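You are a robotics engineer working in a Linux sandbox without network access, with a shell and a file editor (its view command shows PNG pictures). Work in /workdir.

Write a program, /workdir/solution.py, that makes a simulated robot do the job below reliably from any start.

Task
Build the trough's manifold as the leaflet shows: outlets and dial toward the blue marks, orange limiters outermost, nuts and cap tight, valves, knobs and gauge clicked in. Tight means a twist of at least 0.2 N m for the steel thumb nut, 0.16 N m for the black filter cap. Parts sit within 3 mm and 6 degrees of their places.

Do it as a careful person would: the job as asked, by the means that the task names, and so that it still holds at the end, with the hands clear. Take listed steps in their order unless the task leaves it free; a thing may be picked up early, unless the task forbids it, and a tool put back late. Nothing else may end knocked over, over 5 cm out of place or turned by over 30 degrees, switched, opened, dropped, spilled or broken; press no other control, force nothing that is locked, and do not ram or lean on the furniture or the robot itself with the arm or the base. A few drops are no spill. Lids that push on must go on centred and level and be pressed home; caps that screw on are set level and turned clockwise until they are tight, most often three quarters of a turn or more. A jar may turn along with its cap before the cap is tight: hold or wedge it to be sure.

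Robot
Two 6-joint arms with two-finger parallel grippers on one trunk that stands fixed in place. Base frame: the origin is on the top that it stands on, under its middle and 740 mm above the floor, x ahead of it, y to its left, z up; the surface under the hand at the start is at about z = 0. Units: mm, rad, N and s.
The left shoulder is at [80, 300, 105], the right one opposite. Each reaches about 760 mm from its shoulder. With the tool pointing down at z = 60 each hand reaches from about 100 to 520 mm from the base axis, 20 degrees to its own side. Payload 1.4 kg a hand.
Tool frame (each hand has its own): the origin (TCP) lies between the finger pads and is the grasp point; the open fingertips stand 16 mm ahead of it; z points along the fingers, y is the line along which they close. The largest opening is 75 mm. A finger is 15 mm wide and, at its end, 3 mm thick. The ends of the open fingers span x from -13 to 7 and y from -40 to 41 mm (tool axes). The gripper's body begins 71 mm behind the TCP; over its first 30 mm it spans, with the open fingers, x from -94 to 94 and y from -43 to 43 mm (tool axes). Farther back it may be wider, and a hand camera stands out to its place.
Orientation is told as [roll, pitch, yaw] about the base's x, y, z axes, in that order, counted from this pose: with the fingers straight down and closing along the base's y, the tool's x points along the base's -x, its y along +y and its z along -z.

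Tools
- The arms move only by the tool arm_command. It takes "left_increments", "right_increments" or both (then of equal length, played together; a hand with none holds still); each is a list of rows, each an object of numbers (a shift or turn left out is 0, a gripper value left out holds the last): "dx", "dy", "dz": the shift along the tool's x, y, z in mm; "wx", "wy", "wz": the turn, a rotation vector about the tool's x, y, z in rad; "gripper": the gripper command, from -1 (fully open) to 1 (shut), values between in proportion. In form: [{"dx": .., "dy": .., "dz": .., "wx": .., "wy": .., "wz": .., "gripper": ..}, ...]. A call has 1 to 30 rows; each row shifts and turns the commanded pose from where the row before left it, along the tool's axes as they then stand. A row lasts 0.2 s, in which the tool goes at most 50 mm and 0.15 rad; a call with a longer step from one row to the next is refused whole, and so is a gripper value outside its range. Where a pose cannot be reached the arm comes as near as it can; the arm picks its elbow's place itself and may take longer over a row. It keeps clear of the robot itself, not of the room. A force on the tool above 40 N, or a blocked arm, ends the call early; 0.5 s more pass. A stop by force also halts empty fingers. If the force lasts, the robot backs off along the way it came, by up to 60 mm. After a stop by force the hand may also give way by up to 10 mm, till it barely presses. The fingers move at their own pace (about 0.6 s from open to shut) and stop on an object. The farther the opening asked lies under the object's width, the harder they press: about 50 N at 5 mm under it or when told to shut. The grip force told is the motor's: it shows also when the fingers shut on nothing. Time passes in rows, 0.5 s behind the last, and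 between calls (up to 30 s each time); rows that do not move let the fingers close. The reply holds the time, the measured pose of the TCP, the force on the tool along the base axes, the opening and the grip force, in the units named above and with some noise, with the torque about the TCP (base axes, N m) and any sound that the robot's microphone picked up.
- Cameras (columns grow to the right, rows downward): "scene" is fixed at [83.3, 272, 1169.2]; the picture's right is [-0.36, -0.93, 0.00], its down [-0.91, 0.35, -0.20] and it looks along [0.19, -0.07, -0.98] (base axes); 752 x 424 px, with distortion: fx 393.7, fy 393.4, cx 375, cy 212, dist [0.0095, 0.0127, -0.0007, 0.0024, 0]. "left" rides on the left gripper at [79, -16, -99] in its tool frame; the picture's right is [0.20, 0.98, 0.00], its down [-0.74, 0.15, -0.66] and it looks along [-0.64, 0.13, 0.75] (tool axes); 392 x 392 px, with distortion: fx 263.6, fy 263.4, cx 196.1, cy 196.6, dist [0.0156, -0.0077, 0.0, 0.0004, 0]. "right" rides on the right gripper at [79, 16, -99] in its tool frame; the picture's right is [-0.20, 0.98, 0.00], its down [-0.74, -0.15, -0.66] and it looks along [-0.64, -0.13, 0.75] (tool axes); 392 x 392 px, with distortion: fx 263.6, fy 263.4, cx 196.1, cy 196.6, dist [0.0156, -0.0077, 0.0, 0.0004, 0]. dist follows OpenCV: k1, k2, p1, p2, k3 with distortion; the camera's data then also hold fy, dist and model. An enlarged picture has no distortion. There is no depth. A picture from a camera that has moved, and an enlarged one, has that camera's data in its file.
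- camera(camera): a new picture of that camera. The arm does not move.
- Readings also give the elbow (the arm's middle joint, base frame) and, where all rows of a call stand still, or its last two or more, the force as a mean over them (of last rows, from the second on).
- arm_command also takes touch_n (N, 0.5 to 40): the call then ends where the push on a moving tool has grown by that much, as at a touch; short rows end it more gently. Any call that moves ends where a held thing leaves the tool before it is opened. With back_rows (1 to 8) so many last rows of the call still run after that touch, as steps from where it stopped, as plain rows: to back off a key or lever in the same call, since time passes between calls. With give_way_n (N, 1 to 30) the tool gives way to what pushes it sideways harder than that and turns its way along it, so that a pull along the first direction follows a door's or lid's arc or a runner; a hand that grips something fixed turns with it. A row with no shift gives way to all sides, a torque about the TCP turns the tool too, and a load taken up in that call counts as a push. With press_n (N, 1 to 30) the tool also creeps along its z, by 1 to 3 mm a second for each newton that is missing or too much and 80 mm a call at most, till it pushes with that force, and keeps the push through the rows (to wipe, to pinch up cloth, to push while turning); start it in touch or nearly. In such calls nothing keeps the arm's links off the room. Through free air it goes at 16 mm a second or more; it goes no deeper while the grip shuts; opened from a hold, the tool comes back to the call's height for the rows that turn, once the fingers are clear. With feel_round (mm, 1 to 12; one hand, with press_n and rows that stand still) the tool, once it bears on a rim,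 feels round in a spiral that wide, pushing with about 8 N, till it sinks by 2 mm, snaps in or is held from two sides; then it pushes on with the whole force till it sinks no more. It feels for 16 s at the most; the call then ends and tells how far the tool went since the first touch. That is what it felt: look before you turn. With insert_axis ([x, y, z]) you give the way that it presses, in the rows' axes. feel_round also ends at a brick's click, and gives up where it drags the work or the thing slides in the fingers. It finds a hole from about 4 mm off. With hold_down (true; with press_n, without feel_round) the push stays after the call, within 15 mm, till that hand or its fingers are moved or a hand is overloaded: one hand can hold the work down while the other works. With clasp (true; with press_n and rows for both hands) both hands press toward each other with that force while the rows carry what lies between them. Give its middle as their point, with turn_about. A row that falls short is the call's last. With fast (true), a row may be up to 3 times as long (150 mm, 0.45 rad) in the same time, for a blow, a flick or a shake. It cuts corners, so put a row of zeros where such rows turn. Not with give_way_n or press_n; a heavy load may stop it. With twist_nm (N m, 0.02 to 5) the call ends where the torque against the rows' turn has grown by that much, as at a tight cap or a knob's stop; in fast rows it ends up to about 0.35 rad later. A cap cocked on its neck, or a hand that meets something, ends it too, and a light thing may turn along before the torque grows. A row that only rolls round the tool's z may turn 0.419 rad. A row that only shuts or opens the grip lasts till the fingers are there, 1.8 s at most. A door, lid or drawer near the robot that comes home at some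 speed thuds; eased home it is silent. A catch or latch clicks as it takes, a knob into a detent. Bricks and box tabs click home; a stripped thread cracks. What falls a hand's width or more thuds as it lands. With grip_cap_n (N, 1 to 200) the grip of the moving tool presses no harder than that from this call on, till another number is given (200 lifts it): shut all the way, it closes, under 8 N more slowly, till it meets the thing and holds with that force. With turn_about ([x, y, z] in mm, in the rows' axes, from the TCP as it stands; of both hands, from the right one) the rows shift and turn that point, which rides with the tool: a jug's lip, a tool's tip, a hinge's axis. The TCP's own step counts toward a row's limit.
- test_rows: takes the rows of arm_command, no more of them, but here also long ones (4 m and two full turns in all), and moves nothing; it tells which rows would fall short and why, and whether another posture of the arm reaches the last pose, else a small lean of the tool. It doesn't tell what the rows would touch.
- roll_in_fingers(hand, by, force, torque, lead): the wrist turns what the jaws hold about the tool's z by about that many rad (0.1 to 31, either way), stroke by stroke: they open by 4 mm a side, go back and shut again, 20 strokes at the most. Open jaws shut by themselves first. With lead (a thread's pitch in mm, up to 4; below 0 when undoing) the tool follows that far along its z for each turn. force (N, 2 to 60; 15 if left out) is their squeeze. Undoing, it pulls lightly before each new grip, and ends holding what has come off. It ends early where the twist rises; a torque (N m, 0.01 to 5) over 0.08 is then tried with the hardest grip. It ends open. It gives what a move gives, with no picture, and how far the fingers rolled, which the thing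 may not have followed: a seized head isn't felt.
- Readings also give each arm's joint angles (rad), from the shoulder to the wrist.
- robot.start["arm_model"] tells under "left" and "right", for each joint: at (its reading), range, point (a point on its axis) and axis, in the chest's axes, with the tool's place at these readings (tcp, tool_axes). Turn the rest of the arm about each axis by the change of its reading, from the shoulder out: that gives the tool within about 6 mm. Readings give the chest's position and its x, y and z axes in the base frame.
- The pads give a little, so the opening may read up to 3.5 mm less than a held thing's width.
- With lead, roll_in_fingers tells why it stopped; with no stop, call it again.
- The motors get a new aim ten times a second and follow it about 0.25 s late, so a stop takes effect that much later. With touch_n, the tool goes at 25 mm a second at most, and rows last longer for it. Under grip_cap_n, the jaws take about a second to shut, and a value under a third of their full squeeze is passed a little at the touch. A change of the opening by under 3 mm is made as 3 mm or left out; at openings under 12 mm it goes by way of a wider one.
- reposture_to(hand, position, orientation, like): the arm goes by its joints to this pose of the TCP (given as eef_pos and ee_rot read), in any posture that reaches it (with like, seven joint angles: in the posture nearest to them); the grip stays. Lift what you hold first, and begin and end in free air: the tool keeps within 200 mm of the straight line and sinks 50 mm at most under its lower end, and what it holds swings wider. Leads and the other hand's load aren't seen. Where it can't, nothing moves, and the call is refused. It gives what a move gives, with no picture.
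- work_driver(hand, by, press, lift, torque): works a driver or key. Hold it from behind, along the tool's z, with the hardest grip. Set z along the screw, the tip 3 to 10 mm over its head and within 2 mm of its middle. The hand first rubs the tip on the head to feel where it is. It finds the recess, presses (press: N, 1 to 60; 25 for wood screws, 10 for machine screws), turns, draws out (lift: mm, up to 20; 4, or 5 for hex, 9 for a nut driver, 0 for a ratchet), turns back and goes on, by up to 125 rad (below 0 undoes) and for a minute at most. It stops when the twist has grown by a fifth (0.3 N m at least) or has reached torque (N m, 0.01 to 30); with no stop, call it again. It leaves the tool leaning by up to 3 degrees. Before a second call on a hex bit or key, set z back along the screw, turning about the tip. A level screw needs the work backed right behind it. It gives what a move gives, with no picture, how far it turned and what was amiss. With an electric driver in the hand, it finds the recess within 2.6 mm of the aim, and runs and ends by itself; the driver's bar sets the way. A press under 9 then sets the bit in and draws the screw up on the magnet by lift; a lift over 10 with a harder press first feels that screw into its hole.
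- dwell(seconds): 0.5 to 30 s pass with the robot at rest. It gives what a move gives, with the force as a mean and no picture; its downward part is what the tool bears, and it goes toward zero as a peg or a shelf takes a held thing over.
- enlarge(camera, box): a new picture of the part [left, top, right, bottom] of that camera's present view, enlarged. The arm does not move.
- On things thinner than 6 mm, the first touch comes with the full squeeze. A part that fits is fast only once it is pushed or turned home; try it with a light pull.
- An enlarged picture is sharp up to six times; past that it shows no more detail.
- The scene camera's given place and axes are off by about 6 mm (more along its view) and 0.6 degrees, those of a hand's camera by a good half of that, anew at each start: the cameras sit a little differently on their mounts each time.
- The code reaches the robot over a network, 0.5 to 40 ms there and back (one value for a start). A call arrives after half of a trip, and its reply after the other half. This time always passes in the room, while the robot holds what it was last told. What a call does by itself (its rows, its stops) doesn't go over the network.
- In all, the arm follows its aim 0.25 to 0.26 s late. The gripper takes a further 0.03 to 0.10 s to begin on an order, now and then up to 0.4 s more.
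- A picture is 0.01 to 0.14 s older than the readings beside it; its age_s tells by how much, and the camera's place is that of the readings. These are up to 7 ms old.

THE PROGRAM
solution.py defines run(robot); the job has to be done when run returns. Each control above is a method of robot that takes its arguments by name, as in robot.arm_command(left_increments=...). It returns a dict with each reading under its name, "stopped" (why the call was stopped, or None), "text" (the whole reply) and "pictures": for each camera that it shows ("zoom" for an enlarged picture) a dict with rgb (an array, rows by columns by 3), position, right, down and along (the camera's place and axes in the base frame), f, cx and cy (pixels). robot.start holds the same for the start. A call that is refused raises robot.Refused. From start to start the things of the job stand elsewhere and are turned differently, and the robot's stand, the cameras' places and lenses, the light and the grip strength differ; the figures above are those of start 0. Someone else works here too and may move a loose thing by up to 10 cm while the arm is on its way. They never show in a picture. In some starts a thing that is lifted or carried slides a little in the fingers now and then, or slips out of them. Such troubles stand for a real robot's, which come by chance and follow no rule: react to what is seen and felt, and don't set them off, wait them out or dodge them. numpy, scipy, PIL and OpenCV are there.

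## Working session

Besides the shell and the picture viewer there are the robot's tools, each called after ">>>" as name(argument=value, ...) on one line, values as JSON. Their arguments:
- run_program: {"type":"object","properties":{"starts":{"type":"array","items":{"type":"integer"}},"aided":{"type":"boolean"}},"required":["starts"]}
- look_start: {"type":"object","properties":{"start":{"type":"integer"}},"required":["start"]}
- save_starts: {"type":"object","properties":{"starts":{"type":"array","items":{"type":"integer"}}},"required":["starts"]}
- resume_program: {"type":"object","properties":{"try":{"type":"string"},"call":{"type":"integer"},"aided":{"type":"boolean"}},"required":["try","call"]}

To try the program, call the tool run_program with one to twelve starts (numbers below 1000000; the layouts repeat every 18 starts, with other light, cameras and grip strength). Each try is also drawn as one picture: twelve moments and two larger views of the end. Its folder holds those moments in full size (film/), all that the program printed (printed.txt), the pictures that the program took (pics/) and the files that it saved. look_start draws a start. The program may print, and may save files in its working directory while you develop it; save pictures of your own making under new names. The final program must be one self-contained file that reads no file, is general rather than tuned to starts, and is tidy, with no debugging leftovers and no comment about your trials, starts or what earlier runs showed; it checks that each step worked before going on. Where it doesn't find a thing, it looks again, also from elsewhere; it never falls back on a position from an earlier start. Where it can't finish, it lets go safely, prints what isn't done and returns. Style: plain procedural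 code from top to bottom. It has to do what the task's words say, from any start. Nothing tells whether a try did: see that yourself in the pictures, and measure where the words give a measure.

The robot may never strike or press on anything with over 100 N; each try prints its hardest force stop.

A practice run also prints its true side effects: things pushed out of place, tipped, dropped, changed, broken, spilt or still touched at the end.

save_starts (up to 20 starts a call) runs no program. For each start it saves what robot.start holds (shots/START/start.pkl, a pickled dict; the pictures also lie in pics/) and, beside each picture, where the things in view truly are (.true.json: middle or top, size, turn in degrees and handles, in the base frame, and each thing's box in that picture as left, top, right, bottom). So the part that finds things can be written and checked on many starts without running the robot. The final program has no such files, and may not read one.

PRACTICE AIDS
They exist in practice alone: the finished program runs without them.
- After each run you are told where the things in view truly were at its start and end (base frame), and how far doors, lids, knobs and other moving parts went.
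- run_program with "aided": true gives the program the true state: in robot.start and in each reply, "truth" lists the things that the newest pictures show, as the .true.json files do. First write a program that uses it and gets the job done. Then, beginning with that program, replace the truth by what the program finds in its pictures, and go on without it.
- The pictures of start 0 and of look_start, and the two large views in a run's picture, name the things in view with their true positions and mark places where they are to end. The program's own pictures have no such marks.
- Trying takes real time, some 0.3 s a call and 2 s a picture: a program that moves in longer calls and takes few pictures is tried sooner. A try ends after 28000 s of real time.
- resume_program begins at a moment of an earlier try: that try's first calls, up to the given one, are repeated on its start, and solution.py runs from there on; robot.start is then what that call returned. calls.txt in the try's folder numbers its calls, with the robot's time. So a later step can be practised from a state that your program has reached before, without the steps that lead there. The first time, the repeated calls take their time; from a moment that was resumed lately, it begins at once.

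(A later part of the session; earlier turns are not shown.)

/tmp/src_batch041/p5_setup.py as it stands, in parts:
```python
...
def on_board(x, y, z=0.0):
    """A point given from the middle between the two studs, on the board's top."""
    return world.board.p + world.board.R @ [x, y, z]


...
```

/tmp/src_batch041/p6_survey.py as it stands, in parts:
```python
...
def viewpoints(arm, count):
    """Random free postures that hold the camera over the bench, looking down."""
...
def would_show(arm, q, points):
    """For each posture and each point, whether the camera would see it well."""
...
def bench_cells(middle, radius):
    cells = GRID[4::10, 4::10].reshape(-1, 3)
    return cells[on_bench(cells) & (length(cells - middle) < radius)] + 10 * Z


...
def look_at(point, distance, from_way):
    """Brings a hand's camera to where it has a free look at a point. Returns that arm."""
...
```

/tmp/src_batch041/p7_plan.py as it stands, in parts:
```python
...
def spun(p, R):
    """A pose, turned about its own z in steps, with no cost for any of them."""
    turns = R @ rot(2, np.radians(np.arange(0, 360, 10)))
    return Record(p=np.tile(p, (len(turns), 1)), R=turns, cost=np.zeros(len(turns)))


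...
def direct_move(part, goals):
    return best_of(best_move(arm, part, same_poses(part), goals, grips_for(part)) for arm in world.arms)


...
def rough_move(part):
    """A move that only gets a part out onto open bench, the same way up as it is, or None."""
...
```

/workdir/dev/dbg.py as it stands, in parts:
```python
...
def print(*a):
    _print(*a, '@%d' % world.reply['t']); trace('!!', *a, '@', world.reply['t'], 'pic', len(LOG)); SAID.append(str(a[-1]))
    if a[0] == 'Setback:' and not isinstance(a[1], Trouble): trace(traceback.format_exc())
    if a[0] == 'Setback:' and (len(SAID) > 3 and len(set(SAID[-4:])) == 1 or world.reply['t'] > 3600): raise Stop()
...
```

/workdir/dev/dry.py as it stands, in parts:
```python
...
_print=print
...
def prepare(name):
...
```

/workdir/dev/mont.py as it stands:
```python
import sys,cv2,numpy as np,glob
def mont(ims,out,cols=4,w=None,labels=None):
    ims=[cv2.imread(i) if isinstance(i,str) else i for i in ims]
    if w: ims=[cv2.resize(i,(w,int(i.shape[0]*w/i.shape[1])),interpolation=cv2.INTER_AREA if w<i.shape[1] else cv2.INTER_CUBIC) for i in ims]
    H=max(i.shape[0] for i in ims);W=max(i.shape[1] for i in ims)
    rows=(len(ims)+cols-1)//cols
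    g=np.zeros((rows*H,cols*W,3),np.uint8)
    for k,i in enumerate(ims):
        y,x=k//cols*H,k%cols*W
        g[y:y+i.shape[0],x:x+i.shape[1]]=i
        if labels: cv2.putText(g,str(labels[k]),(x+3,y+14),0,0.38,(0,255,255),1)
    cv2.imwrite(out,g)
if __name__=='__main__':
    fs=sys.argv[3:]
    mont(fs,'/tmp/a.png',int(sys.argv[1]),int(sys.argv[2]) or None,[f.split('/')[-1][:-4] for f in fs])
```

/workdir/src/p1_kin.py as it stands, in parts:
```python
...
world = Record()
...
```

View /workdir/runs/041_start237/film.png

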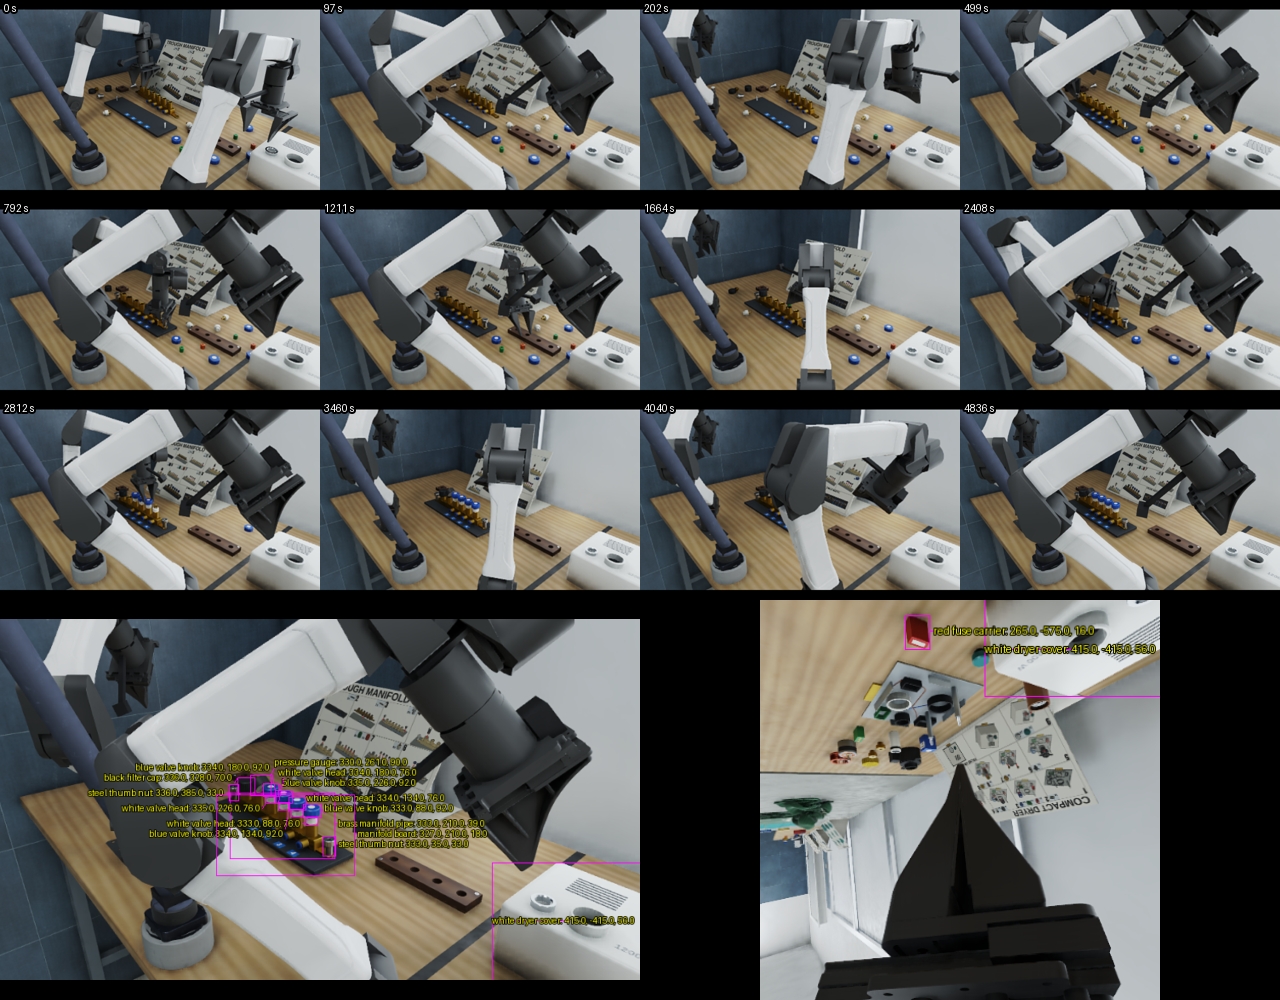

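```bash
cd /workdir; cat src/p4_parts.py; awk '$2>2600 && $2<3120' runs/041_start237/calls.txt | awk '{printf "%s:%s:%s ", $1,$2,substr($4,1,3)}'; echo; python - <<'E'
import json,glob,os
fs=sorted(glob.glob('runs/041_start237/pics/*.json'),key=lambda f:int(os.path.basename(f).split('_')[0]))
print(len(fs)); print(open(fs[600]).read()[:900]); print(fs[600])
E
```

```text
# ---------------------------------------------------------------- the parts

def rectangle(x, y, z, dx, dy):
    corners = [(x - dx, y - dy, z), (x + dx, y - dy, z), (x + dx, y + dy, z), (x - dx, y + dy, z)]
    return list(zip(corners, corners[1:] + corners[:1]))


SHAPES = {
    "limiter": shape([lathe("bright", [(0, 7.85), (16.2, 7.85), (17.8, 6.6)], [(17.8, 2.9), (8.9, 7.85)])]),
    "knob": shape([lathe("blue", [(0, 17.5), (12.65, 17.5), (15, 15.55)], [(15, 7.06)])]),
    "cap": shape([lathe("black", [(0, 18.5), (25.7, 18.5), (28, 16.55)])]),
    "filter": shape([lathe("grey", [(0, 8.2), (1.2, 9.5), (5.5, 9.5), (35, 9.5)], hidden=[0, 3]),
                     lathe("white", [(35, 9.55), (38.3, 9.55), (40, 8.05)])]),
    "valve": shape([lathe("white", [(0, 6.5), (1.5, 8), (9, 8), (9, 12), (21.5, 12), (23, 10.5)], [(4.5, 8)]),
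                    lathe("brass", [(23, 6.8), (26.7, 6.8), (26.7, 3.9), (35.7, 3.9), (37, 2.6)])]),
    "nut": shape([lathe("grey", [(0, 7.5), (22, 7.5), (22, 12.5), (32, 12.5), (33, 11.5)], [(33, 3.3), (0, 4.5)])]),
    "gauge": shape([lathe("brass", [(0, 6.45), (1.3, 7.95), (9.3, 7.95), (9.3, 10.95), (14.5, 10.95), (14.5, 5.9),
                                    (22, 5.9)], hidden=[6]),
                    lathe("grey", [(-10.6, 18.07), (-8.4, 20), (8.7, 20), (10.8, 18.07)],
                          place=(0, 0, 42), axes=rot(1, np.pi / 2))]),
}
# Each kind's length and radius, and its weight in N.
SIZES = {"limiter": (18, 8), "knob": (15, 17.5), "cap": (28, 18.5), "filter": (40, 9.5),
         "valve": (37, 12), "nut": (33, 12.5), "gauge": (62, 20), "pipe": (54, 0)}
WEIGHTS = {"limiter": 0, "knob": 0.1, "cap": 0.1, "filter": 0.1, "valve": 0.2, "nut": 0.6, "gauge": 0.6, "pipe": 6}
# How each kind can rest, the usual way first: its tilt in degrees and the height of its middle.
RESTING = {"limiter": [(0, 9), (90, 8), (180, 9)], "knob": [(0, 7.5), (90, 17.5), (180, 7.5)],
           "cap": [(0, 14), (90, 18.5), (180, 14)], "filter": [(0, 20), (90, 9.5), (180, 20)],
           "valve": [(90, 12), (76, 14), (62, 15), (108, 13), (0, 18.5)],
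           "nut": [(77, 11), (90, 12.5), (0, 16.5), (180, 16.5)], "gauge": [(90, 11), (106, 17)],
           "pipe": [(0, 27)]}
ON_RIM = rot(2, -np.pi / 2)
# Where the sockets and the lugs lie along the pipe.
FILTER_Y, GAUGE_Y, OUTLET_Y, LUG_Y = 118, 66.6, [16.5, -29.5, -75.5, -121.5], [175, -175]
RIM, BOARD_TOP, HOLDER_TOP = 54, 12, 16
# The two holder blocks beside the board: x, y and half their length.
HOLDERS = [(110, 303, 27.3), (80, -345, 100)]
# The things of the next workplace, to the right: stretches with their radius and height.
NEIGHBOURS = [((5, -540), (155, -540), 14, 103), ((5, -540), (5, -710), 14, 103),
              ((155, -540), (155, -710), 14, 103), ((80, -620), (80, -1200), 90, 103),
              ((38, -575), (50, -632), 32, 114), ((-85, -670), (-85, -1200), 45, 45)]


def pipe_shape():
    pieces = [lathe("brass", [(26, 14.2), (53, 14.1)], [(53, 12.35), (51.4, 11)], [0], (0, FILTER_Y, 0), bore=12.3)]
    pieces += [lathe("brass", [(26, 12.3), (RIM, 12.3)], [(RIM, 9.9), (52.4, 8.5)], [0], (0, y, 0), bore=9.9)
               for y in [GAUGE_Y] + OUTLET_Y]
    pieces += [lathe("brass", [(0, 10.8), (4.3, 10.8)], [(4.3, 3.9)], [0], (0, y, 0)) for y in LUG_Y]
    for colour, corners in (("brass", [(13, 8.9), (30.2, 8.9)]), ("blue", [(30.2, 7.9), (34.9, 7.9)])):
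        pieces += [lathe(colour, corners, [], [0], (0, y, 13), rot(1, -np.pi / 2)) for y in OUTLET_Y]
    straps = [((x, side * 143, 4.3), (x, side * 168, 4.3)) for x in (8.9, -8.9) for side in (1, -1)]
    return shape(pieces, straps, [[(-13, -141, 0), (13, 141, 26)], [(-8, -170, 0), (8, 170, 5.5)]])


def board_shape():
    studs = [lathe("grey", [(0, 3), (22.3, 3), (23.8, 2.05)], [], [1], (0, y, 0)) for y in LUG_Y]
    marks = [line for y in OUTLET_Y for line in rectangle(-48.4, y - 0.4, 0.2, 8.2, 12.2)]
    return shape(studs, rectangle(-8.2, 0, -0.5, 52.1, 199.8) + marks)


SHAPES.update(pipe=pipe_shape(), board=board_shape())
1526:2600.1:arm 1527:2601.3:dwe 1528:2601.5:enl 1529:2603.0:arm 1530:2605.9:arm 1531:2607.2:arm 1532:2608.1:arm 1533:2609.2:arm 1534:2610.7:arm 1535:2611.9:dwe 1536:2616.3:arm 1537:2619.8:arm 1538:2620.9:dwe 1539:2621.2:cam 1540:2621.9:enl 1541:2622.3:enl 1542:2622.8:enl 1543:2623.3:enl 1544:2623.8:enl 1545:2624.4:enl 1546:2624.8:enl 1547:2625.4:enl 1548:2627.7:arm 1549:2628.9:dwe 1550:2629.1:cam 1551:2629.9:enl 1552:2630.5:enl 1553:2631.0:enl 1554:2631.6:enl 1555:2632.1:enl 1556:2633.0:enl 1557:2638.9:arm 1558:2639.9:arm 1559:2642.9:arm 1560:2644.1:dwe 1561:2644.3:enl 1562:2646.0:arm 1563:2648.9:arm 1564:2650.2:arm 1565:2651.1:arm 1566:2652.2:arm 1567:2653.1:arm 1568:2654.7:arm 1569:2656.2:arm 1570:2657.4:dwe 1571:2657.6:enl 1572:2660.3:arm 1573:2661.2:arm 1574:2664.2:arm 1575:2665.4:dwe 1576:2665.6:enl 1577:2665.9:enl 1578:2667.9:arm 1579:2670.8:arm 1580:2671.5:enl 1581:2671.8:enl 1582:2673.4:arm 1583:2676.3:arm 1584:2677.8:arm 1585:2678.7:arm 1586:2679.8:arm 1587:2680.9:arm 1588:2682.5:arm 1589:2683.7:dwe 1590:2689.2:arm 1591:2690.1:arm 1592:2693.0:arm 1593:2694.2:dwe 1594:2694.4:enl 1595:2695.3:enl 1596:2696.9:arm 1597:2699.8:arm 1598:2701.1:arm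 1599:2702.0:arm 1600:2703.1:arm 1601:2704.2:arm 1602:2705.5:arm 1603:2706.6:arm 1604:2708.1:arm 1605:2709.2:arm 1606:2710.3:arm 1607:2711.4:arm 1608:2712.9:arm 1609:2714.1:dwe 1610:2714.3:enl 1611:2715.2:enl 1612:2718.0:arm 1613:2723.8:arm 1614:2724.7:arm 1615:2727.6:arm 1616:2728.7:dwe 1617:2728.9:enl 1618:2730.3:arm 1619:2733.2:arm 1620:2734.5:arm 1621:2735.4:arm 1622:2736.3:arm 1623:2737.9:arm 1624:2739.4:arm 1625:2740.6:dwe 1626:2740.7:enl 1627:2745.5:arm 1628:2750.0:arm 1629:2750.9:arm 1630:2753.8:arm 1631:2754.9:dwe 1632:2755.1:enl 1633:2755.4:enl 1634:2757.4:arm 1635:2760.3:arm 1636:2760.5:enl 1637:2760.8:enl 1638:2762.7:arm 1639:2765.6:arm 1640:2767.3:arm 1641:2768.2:arm 1642:2769.2:arm 1643:2774.7:arm 1644:2780.2:arm 1645:2781.3:arm 1646:2782.2:arm 1647:2783.7:arm 1648:2784.9:dwe 1649:2789.6:arm 1650:2792.3:arm 1651:2793.2:arm 1652:2796.1:arm 1653:2797.3:dwe 1654:2797.5:enl 1655:2798.4:enl 1656:2800.1:arm 1657:2803.0:arm 1658:2804.3:arm 1659:2805.2:arm 1660:2806.3:arm 1661:2807.6:arm 1662:2808.7:arm 1663:2810.4:arm 1664:2811.7:arm 1665:2813.3:arm 1666:2814.4:arm 1667:2815.9:arm 1668:2817.0:dwe 1669:2817.2:enl 1670:2818.2:enl 1671:2821.4:arm 1672:2825.3:arm 1673:2826.2:arm 1674:2829.1:arm 1675:2830.3:dwe 1676:2830.5:enl 1677:2831.9:arm 1678:2834.9:arm 1679:2836.2:arm 1680:2837.1:arm 1681:2838.0:arm 1682:2839.6:arm 1683:2841.1:arm 1684:2842.2:dwe 1685:2842.4:enl 1686:2845.1:arm 1687:2846.0:arm 1688:2848.9:arm 1689:2850.1:dwe 1690:2850.2:enl 1691:2850.5:enl 1692:2852.3:arm 1693:2855.3:arm 1694:2855.4:enl 1695:2855.7:enl 1696:2857.1:arm 1697:2860.0:arm 1698:2861.7:arm 1699:2862.6:arm 1700:2863.7:arm 1701:2869.3:arm 1702:2874.8:arm 1703:2875.7:arm 1704:2876.8:arm 1705:2878.4:arm 1706:2879.6:dwe 1707:2884.0:arm 1708:2889.3:arm 1709:2890.2:arm 1710:2893.1:arm 1711:2894.3:dwe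 1712:2894.4:enl 1713:2895.2:enl 1714:2896.8:arm 1715:2899.7:arm 1716:2901.0:arm 1717:2901.9:arm 1718:2903.0:arm 1719:2904.3:arm 1720:2905.6:arm 1721:2906.7:arm 1722:2907.8:arm 1723:2908.9:arm 1724:2910.4:arm 1725:2911.6:dwe 1726:2911.7:enl 1727:2912.6:enl 1728:2918.1:arm 1729:2918.9:arm 1730:2921.9:arm 1731:2923.0:dwe 1732:2923.2:enl 1733:2924.9:arm 1734:2927.8:arm 1735:2929.1:arm 1736:2930.0:arm 1737:2931.1:arm 1738:2932.6:arm 1739:2933.8:dwe 1740:2934.0:enl 1741:2938.5:arm 1742:2939.4:arm 1743:2942.3:arm 1744:2943.5:dwe 1745:2943.7:enl 1746:2944.1:enl 1747:2945.9:arm 1748:2948.8:arm 1749:2949.0:enl 1750:2949.3:enl 1751:2950.7:arm 1752:2953.6:arm 1753:2955.2:arm 1754:2956.2:arm 1755:2957.8:arm 1756:2958.9:dwe 1757:2963.7:arm 1758:2965.5:dwe 1759:2965.7:enl 1760:2966.4:enl 1761:2969.1:arm 1762:2970.2:dwe 1763:2970.4:enl 1764:2971.2:enl 1765:2975.6:arm 1766:2976.8:dwe 1767:2977.0:enl 1768:2977.7:enl 1769:2980.2:dwe 1770:2981.9:arm 1771:2983.1:dwe 1772:2983.3:cam 1773:2984.0:enl 1774:2991.8:arm 1775:2993.0:dwe 1776:2993.2:cam 1777:2997.7:arm 1778:3002.6:arm 1779:3003.8:dwe 1780:3004.0:cam 1781:3004.7:enl 1782:3005.8:enl 1783:3007.0:enl 1784:3012.8:arm 1785:3015.3:arm 1786:3016.5:dwe 1787:3016.7:cam 1788:3017.4:enl 1789:3020.3:arm 1790:3021.4:dwe 1791:3021.6:cam 1792:3022.4:enl 1793:3030.4:arm 1794:3031.6:dwe 1795:3031.8:cam 1796:3032.5:enl 1797:3033.6:enl 1798:3040.3:arm 1799:3046.2:arm 1800:3047.4:dwe 1801:3047.6:cam 1802:3048.4:enl 1803:3049.8:enl 1804:3056.4:arm 1805:3061.0:arm 1806:3062.2:dwe 1807:3062.4:cam 1808:3063.1:enl 1809:3064.3:enl 1810:3066.7:arm 1811:3067.9:dwe 1812:3068.1:cam 1813:3068.8:enl 1814:3069.9:enl 1815:3076.9:arm 1816:3078.2:dwe 1817:3078.3:cam 1818:3079.1:enl 1819:3080.4:enl 1820:3081.5:enl 1821:3088.7:arm 1822:3091.4:arm 1823:3092.6:dwe 1824:3092.8:cam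 1825:3093.5:enl 1826:3094.8:enl 1827:3096.1:enl 1828:3098.8:arm 1829:3100.0:dwe 1830:3100.2:cam 1831:3102.1:arm 1832:3103.3:dwe 1833:3103.5:cam 1834:3105.5:arm 1835:3106.7:dwe 1836:3106.9:cam 1837:3109.8:arm 1838:3111.0:dwe 1839:3111.2:cam 1840:3115.4:arm 1841:3116.6:dwe 1842:3116.8:cam 1843:3118.9:arm 
1042
{"position": [257.1, 420.1, 303.2], "right": [-0.0964, -0.9358, 0.3391], "down": [-0.9941, 0.1072, 0.0129], "along": [-0.0484, -0.3359, -0.9407], "f": 1428.6, "cx": -663.3, "cy": 389.7, "age_s": 0.038}
runs/041_start237/pics/2031_zoom.json
```

```bash
cd /workdir; cat dev/h.py; ls dev /tmp/*.pkl ck 2>/dev/null | head -80
```

```text
"""offline harness"""
import pickle,sys,glob,json,time
sys.path.insert(0,'/workdir/dev')
for _f in sorted(glob.glob('/workdir/src/p*.py')): exec(compile(open(_f).read(),_f,'exec'))
from mont import mont
trace=print
np.set_printoptions(precision=2,suppress=True,linewidth=220)
TRUTH=pickle.load(open('/workdir/dev/truth18.pkl','rb'))
def boot(s):
    d=pickle.load(open(f'/workdir/shots/{s%18}/start.pkl','rb'))
    set_up(Record(start=d,Refused=KeyError)); return world.arms
def armof(n): return world.arms[n=='right']
def overlay(view,items,scale=1):
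    im=cv2.resize(view.rgb[:,:,::-1].copy(),None,fx=scale,fy=scale,interpolation=cv2.INTER_CUBIC)
    for item in items:
        pts,px,n=outline(view,*item)
        if len(px)==0: continue
        pl,cl=edges_near(view,px,n,2);met=((abs(pl)<1.4)&(cl>0)).any(1)
        for u,ok in zip(px,met):
            cv2.circle(im,tuple(np.rint(((u+.5)*scale-.5)*16).astype(int)),16,(0,255,0) if ok else (0,0,255),-1,cv2.LINE_AA,4)
    return im

PAL=dict(blue=(255,0,0),green=(0,255,0),orange=(0,80,255),brass=(0,220,255),white=(255,255,255),black=(160,0,160))
def classmap(view):
    m=colours_of(view.arm,cv2.GaussianBlur(view.rgb,(0,0),0.8));im=np.zeros(view.rgb.shape,np.float32)+m['grey'][...,None]*110
    for k,c in PAL.items(): im=im*(1-m[k][...,None])+m[k][...,None]*c
    return im.astype(np.uint8)
def load(run):
    d=pickle.load(open(f'/workdir/runs/{run}/log.pkl','rb'))
    vars(world).clear();vars(world).update(d['world']);world.log=d['log'];world.moves=d['moves'];_side();world.photos=[];return d['log']
def loadck(name):
    vars(world).clear();vars(world).update(pickle.loads(pickle.load(open(f'/workdir/ck/{name}.pkl','rb'))[1]));world.photos=[];_side();world.robot=Record(Refused=KeyError)
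def fitview(i,k=-1,scale=1):
    v=getview(i);f=world.log[i]['fits'][k];v.p,v.R,v.tool_p,v.tool_R=f['cam'];return v,f
def fitimg(i,k=-1):
    if 'fits' not in world.log[i]: return getview(i).rgb[:,:,::-1].copy()
    v,f=fitview(i,k);return overlay(v,[(f['form'],f['fit'].p,f['fit'].R,f['covers'])])
def sheet(idx,cols=4,w=None,out='/tmp/a.png'): mont([fitimg(i) for i in idx],out,cols,w,[str(i%len(world.log)) for i in idx])
def getview(i,keep=False):
    e=world.log[i];arm=armof(e['arm']);arm.width=e['width'];arm.wood=e['wood']
    if not keep and len(e['errors'])==23: set_errors(arm,e['errors'].copy())
    v=view_of(arm,dict(e['pic'],rgb=cv2.imdecode(e['pic']['rgb'],1)));v.index=i;v.tag=e['tag'];v.range=e.get('range',220 if v.f>270 else 300);return v

KN={'mesh filter':'filter','flow limiter':'limiter','thumb nut':'nut','filter cap':'cap','valve head':'valve','valve knob':'knob','gauge':'gauge'}
def truth_of(s): return [(k,np.array(t['centre']),t) for t in TRUTH[s%18] for n,k in KN.items() if n in t['name']]

def _side():
    for arm in world.arms:
        vars(arm).setdefault("looks",[]); vars(arm).setdefault("came_from",arm.q); vars(arm).setdefault("refused",[]); arm.parked=PARKED*[arm.side,1,1,1,1,1]
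    for arm in world.arms:
        if hasattr(arm,"told"): arm.told.side=arm.side; choose_parking(arm)
def upgrade():
    for arm in world.arms:
        if not hasattr(arm,'told'):
            arm.told=Record(base=arm.base.copy(),tilt=np.eye(3)); arm.first=solve(arm.told,arm.base+[338,-6*arm.side,119],DOWN)
            set_errors(arm,ERROR_MEAN); locate(arm)
def topmap(title='',marks=()):
    s=0.55; im=np.full((int(900*s),int(1700*s),3),255,np.uint8)
    P=lambda v:(int((950-v[1])*s),int((750-v[0])*s))
    for b in obstacles():
        c=(170,170,170) if b[5]<20 else (100,100,100)
        cv2.line(im,P(b[:2]),P(b[2:4]),c,max(int(2*b[4]*s),1)) 
    g=GRID[::2,::2].reshape(-1,3); g=g[room_gaps(g+20*Z)<0]
    for v in g: cv2.circle(im,P(v),1,(200,200,255),-1)
    for p in world.parts:
        if p.p is not None and not p.placed and p.kind!='pipe':
            c=dict(PAL,grey=(0,0,0))[p.colour]; cv2.line(im,P(p.p),P(p.p+p.R[:,2]*SIZES[p.kind][0]),c,int(2*SIZES[p.kind][1]*s)); cv2.putText(im,p.kind[:3],P(p.p+[0,-20,0]),0,0.35,(0,0,200))
    for v in marks: cv2.circle(im,P(v),3,(0,0,255),-1)
    cv2.putText(im,title,(5,15),0,0.5,(0,0,0)); return im
/tmp/cal2.pkl
/tmp/cal20.pkl
/tmp/cal25.pkl
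/tmp/cal38.pkl
/tmp/cal7.pkl
/tmp/f2_0.pkl
/tmp/f3_2.pkl
/tmp/f6_1.pkl
/tmp/f9_0.pkl
/tmp/fits0.pkl
/tmp/fits1.pkl
/tmp/fits11.pkl
/tmp/fits17.pkl
/tmp/fits5.pkl
/tmp/fits8.pkl
/tmp/guard.pkl
/tmp/hc.pkl
/tmp/hc2.pkl
/tmp/nuts.pkl
/tmp/ov_cap.pkl
/tmp/ov_filter.pkl
/tmp/ov_gauge.pkl
/tmp/ov_knob.pkl
/tmp/ov_limiter.pkl
/tmp/ov_nut.pkl
/tmp/ov_valve.pkl
/tmp/r1.pkl
/tmp/r2.pkl
/tmp/u12.pkl
/tmp/u13.pkl
/tmp/u14.pkl
/tmp/u15.pkl
/tmp/u16.pkl
/tmp/u2.pkl
/tmp/w0.pkl
/tmp/w10.pkl
/tmp/w11.pkl
/tmp/w17.pkl
/tmp/w5.pkl
/tmp/w7.pkl
/tmp/x2.pkl
/tmp/x20.pkl
/tmp/x25.pkl
/tmp/x38.pkl
/tmp/x7.pkl

ck:
030_start0_00pipe.pkl
030_start0_01nut.pkl
030_start0_02nut.pkl
030_start0_03filter.pkl
030_start0_04cap.pkl
030_start0_05limiter.pkl
030_start0_06limiter.pkl
030_start0_07limiter.pkl
030_start0_08limiter.pkl
030_start7_00pipe.pkl
030_start7_01nut.pkl
030_start7_02nut.pkl
030_start7_03filter.pkl
030_start7_04cap.pkl
030_start7_05limiter.pkl
030_start7_06limiter.pkl
030_start7_07limiter.pkl
030_start7_08limiter.pkl
030_start7_09valve.pkl
030_start7_10valve.pkl
030_start7_11valve.pkl
030_start7_12valve.pkl
030_start7_13knob.pkl
030_start7_14knob.pkl
030_start7_15knob.pkl
030_start7_16knob.pkl
030_start7_17gauge.pkl
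030_start7_18end.pkl
032_start12_00end.pkl
032_start13_00end.pkl
032_start14_00end.pkl
032_start15_00end.pkl
032_start16_00end.pkl
```

```bash
cd /workdir; python - <<'E'
import json,glob,os,cv2,sys
sys.path.insert(0,'dev')
from mont import mont
fs=sorted(glob.glob('runs/041_start237/pics/*.png'),key=lambda f:int(os.path.basename(f).split('_')[0]))
calls=[l.split() for l in open('runs/041_start237/calls.txt')]
pc=[c for c in calls if len(c)>3 and c[3] in('enlarge','camera')]
print(len(fs),len(pc),fs[:5],fs[-2:])
fs=fs[-len(pc):]
m={int(c[0]):f for c,f in zip(pc,fs)}
import pickle; pickle.dump(m,open('/tmp/m237.pkl','wb'))
idx=[k for k in m if 1726<=k<=1783]
print([(k,os.path.basename(m[k])) for k in idx])
mont([cv2.imread(m[k]) for k in idx],'/tmp/a.png',5,300,[str(k) for k in idx])
E
```

```text
1042 1039 ['runs/041_start237/pics/000_scene.png', 'runs/041_start237/pics/000_left.png', 'runs/041_start237/pics/000_right.png', 'runs/041_start237/pics/003_left.png', 'runs/041_start237/pics/006_left.png'] ['runs/041_start237/pics/2953_right.png', 'runs/041_start237/pics/2956_right.png']
[(1726, '1802_zoom.png'), (1727, '1803_zoom.png'), (1732, '1808_zoom.png'), (1740, '1816_zoom.png'), (1745, '1821_zoom.png'), (1746, '1822_zoom.png'), (1749, '1825_zoom.png'), (1750, '1826_zoom.png'), (1759, '1836_zoom.png'), (1760, '1837_zoom.png'), (1763, '1840_zoom.png'), (1764, '1841_zoom.png'), (1767, '1844_zoom.png'), (1768, '1845_zoom.png'), (1772, '1849_left.png'), (1773, '1850_zoom.png'), (1776, '1853_left.png'), (1780, '1857_right.png'), (1781, '1858_zoom.png'), (1782, '1859_zoom.png'), (1783, '1860_zoom.png')]
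```

View /tmp/a.png

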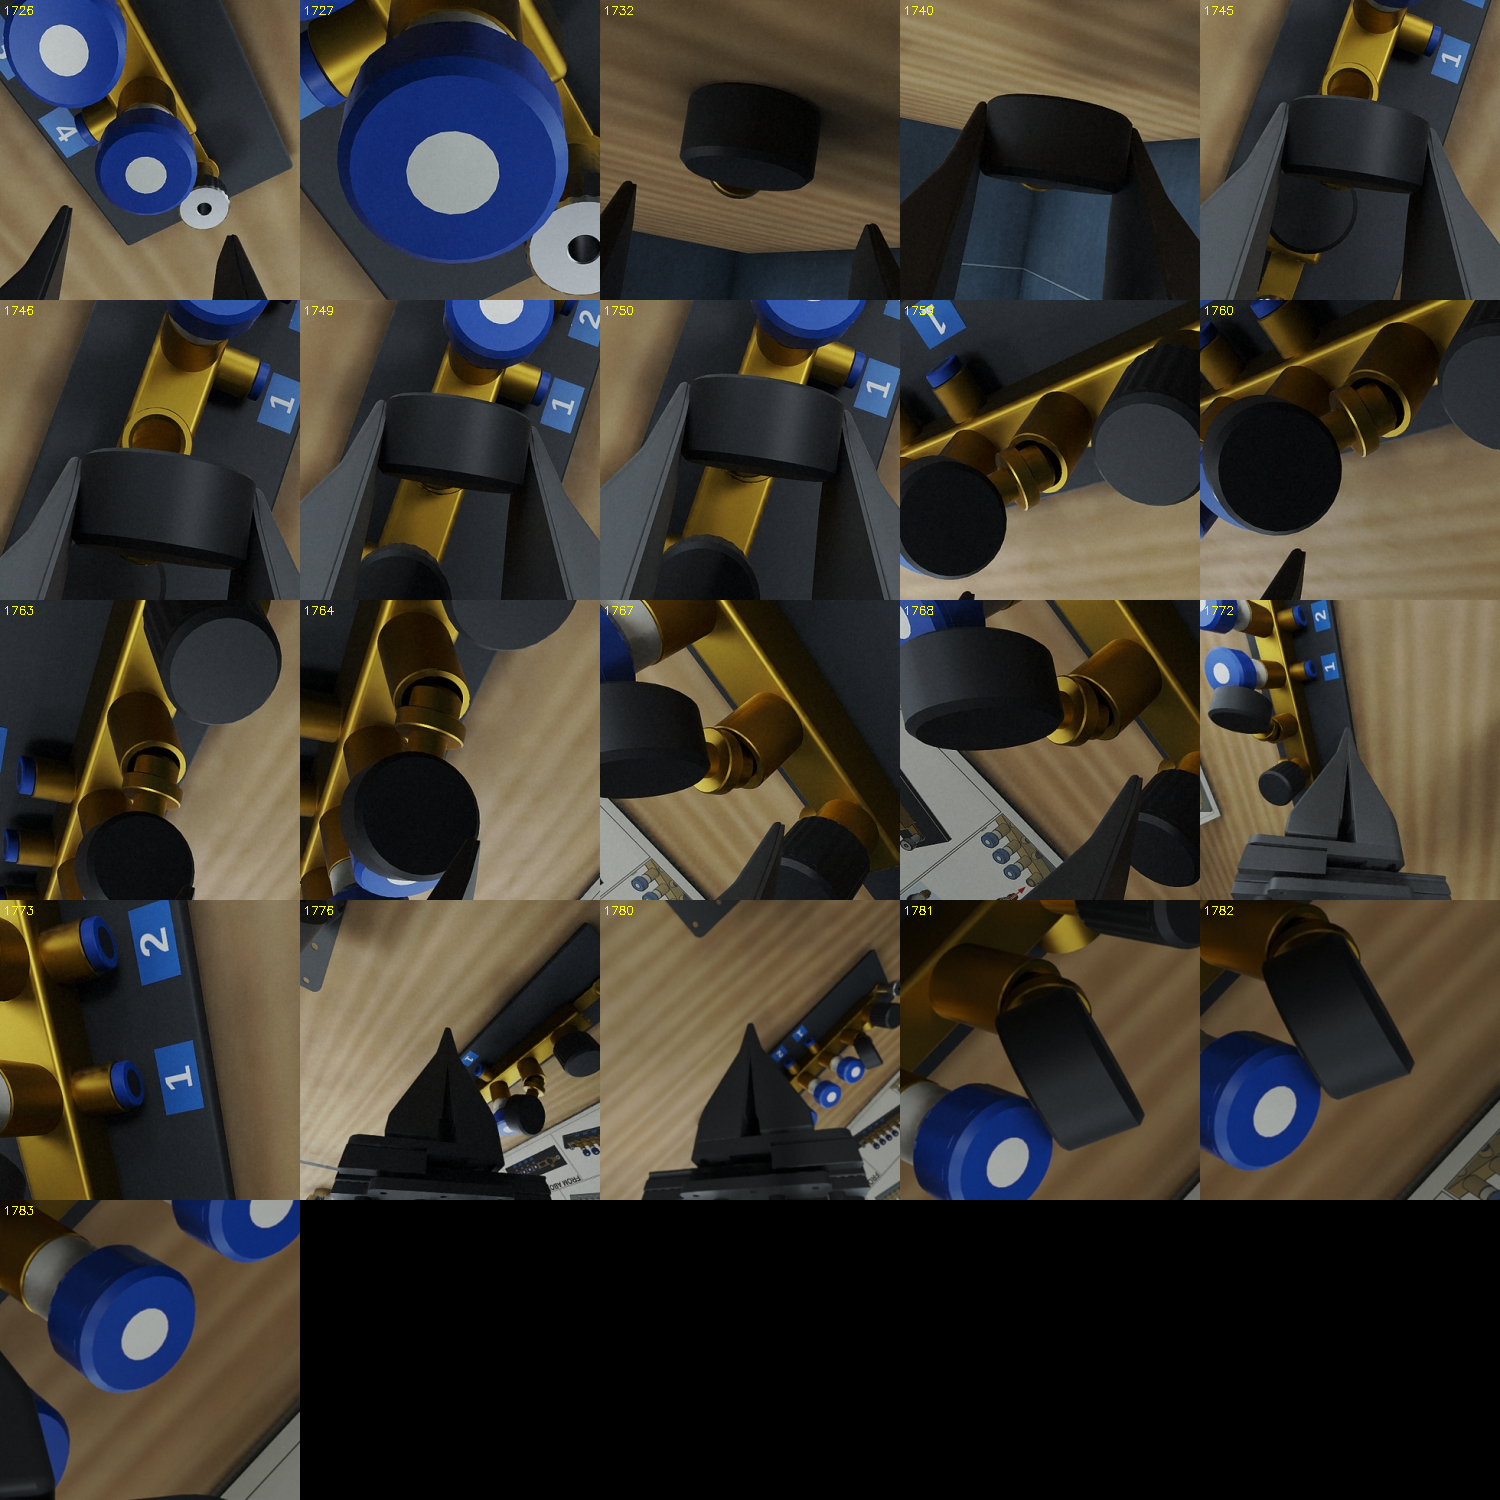

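```bash
cd /workdir; python - <<'E'
import glob,os,collections,time
b=collections.defaultdict(list)
for d in sorted(glob.glob('runs/0[2-4]*')):
    try:
        t0=os.path.getmtime(d+'/solution.py'); t1=os.path.getmtime(d)
        n=open(d+'/calls.txt').read().strip().split('\n')[-1].split() if os.path.exists(d+'/calls.txt') else None
        b[d[5:8]].append(f"{d[14:]}:{(t1-t0)/60:.0f}m/{n[0] if n else '-'}")
    except Exception as e: pass
for k in sorted(b)[-14:]: print(k,len(b[k]),' '.join(b[k]))
E
ls ck | grep -E '^04|^039' | head -60
```

```text
028 1 0:2m/576
029 1 0:6m/653
030 2 0:39m/815 7:60m/1450
031 1 7:3m/524
032 12 1:14m/249 12:18m/391 13:14m/259 14:13m/251 15:18m/401 16:13m/234 2:13m/241 3:13m/251 4:17m/366 6:14m/246 8:14m/257 9:12m/250
033 12 18:45m/928 19:61m/1405 23:49m/988 24:68m/1433 28:28m/536 29:62m/1324 30:53m/1124 32:119m/3132 34:46m/542 35:19m/303 43:63m/1436 56:58m/1206
034 6 0:8m/4 1:8m/4 2:8m/4 3:8m/4 4:8m/4 5:8m/4
035 2 0:10m/1304 1:9m/1308
036 12 36:59m/1399 39:24m/430 40:74m/1791 41:34m/605 44:59m/1422 46:57m/1353 48:58m/1374 49:39m/725 50:80m/1720 52:70m/1635 53:18m/243 74:71m/1627
037 12 21:0m/- 26:85m/1479 27:111m/2112 31:87m/1515 33:84m/1474 37:0m/- 42:87m/1504 47:86m/1490 59:84m/1464 61:85m/1489 68:88m/1616 71:114m/2074
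038 1 27:61m/1606
039 12 108:0m/- 109:0m/- 110:90m/1595 111:88m/1556 112:65m/1034 117:87m/1550 118:83m/1570 120:81m/1449 122:0m/- 123:88m/1555 124:92m/1661 125:82m/1542
040 12 203:0m/- 204:103m/1552 205:100m/1488 206:100m/1533 207:106m/1570 209:100m/1506 211:0m/- 212:0m/- 214:109m/1712 216:99m/1489 217:94m/1470 220:0m/-
041 12 236:114m/1674 237:165m/2872 238:109m/1670 239:0m/- 242:108m/1535 244:102m/1498 245:0m/- 246:42m/612 247:110m/1585 248:0m/- 249:0m/- 251:117m/1726
039_start108_00pipe.pkl
039_start108_01nut.pkl
039_start110_00pipe.pkl
039_start110_01nut.pkl
039_start110_02nut.pkl
039_start110_03filter.pkl
039_start110_04cap.pkl
039_start110_05limiter.pkl
039_start110_06limiter.pkl
039_start110_07limiter.pkl
039_start110_08limiter.pkl
039_start110_09valve.pkl
039_start110_10valve.pkl
039_start110_11valve.pkl
039_start110_12valve.pkl
039_start110_13knob.pkl
039_start110_14knob.pkl
039_start110_15knob.pkl
039_start110_16knob.pkl
039_start110_17gauge.pkl
039_start110_18end.pkl
039_start111_00pipe.pkl
039_start111_01nut.pkl
039_start111_02nut.pkl
039_start111_03filter.pkl
039_start111_04cap.pkl
039_start111_05limiter.pkl
039_start111_06limiter.pkl
039_start111_07limiter.pkl
039_start111_08limiter.pkl
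039_start111_09valve.pkl
039_start111_10valve.pkl
039_start111_11valve.pkl
039_start111_12valve.pkl
039_start111_13knob.pkl
039_start111_14knob.pkl
039_start111_15knob.pkl
039_start111_16knob.pkl
039_start111_17gauge.pkl
039_start111_18end.pkl
039_start112_00pipe.pkl
039_start112_01nut.pkl
039_start112_02nut.pkl
039_start112_03filter.pkl
039_start112_04cap.pkl
039_start117_00pipe.pkl
039_start117_01nut.pkl
039_start117_02nut.pkl
039_start117_03filter.pkl
039_start117_04cap.pkl
039_start117_05limiter.pkl
039_start117_06limiter.pkl
039_start117_07limiter.pkl
039_start117_08limiter.pkl
039_start117_09valve.pkl
039_start117_10valve.pkl
039_start117_11valve.pkl
039_start117_12valve.pkl
039_start117_13knob.pkl
039_start117_14knob.pkl
```

```bash
cd /workdir; export OMP_NUM_THREADS=1 OPENBLAS_NUM_THREADS=1; cat > /tmp/mem.py <<'E'
import resource,tracemalloc
exec(open('/workdir/dev/dry.py').read().split("if __name__")[0])
def rss(): return resource.getrusage(resource.RUSAGE_SELF).ru_maxrss//1024
_print('start',rss())
prepare('L12'); _print('prep',rss())
tracemalloc.start()
def peak(name,f):
    tracemalloc.reset_peak(); t=time.time(); r=f(); _print(name,tracemalloc.get_traced_memory()[1]>>20,'MB',round(time.time()-t,1),'s rss',rss(),flush=True); return r
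arm=world.arms[0]
q=peak('viewpoints',lambda:viewpoints(arm,12000))
peak('would_show',lambda:would_show(arm,q,bench_cells(arm.base,2000)))
peak('look_at',lambda:look_at(world.board.p,150,Z))
goals=spun(on_board(0,175,14),world.board.R)
for kind in ('nut','knob','gauge'):
    part=[p for p in world.parts if p.kind==kind][0]
    peak('direct '+kind,lambda:direct_move(part,goals))
part=[p for p in world.parts if p.kind=='nut'][0]
peak('rough',lambda:rough_move(part))
E
timeout 200 python /tmp/mem.py; python - <<'E'
import cv2,glob
print(cv2.imread(glob.glob('/workdir/runs/041_start237/pics/*zoom.png')[0]).shape)
E
```

```text
start 103
prep 103
viewpoints 39 MB 0.1 s rss 141
would_show 42 MB 0.1 s rss 142
look_at 41 MB 0.3 s rss 142
direct nut 25 MB 0.2 s rss 142
direct knob 38 MB 0.3 s rss 142
direct gauge 43 MB 0.2 s rss 144
rough 154 MB 3.7 s rss 266
(392, 392, 3)
```

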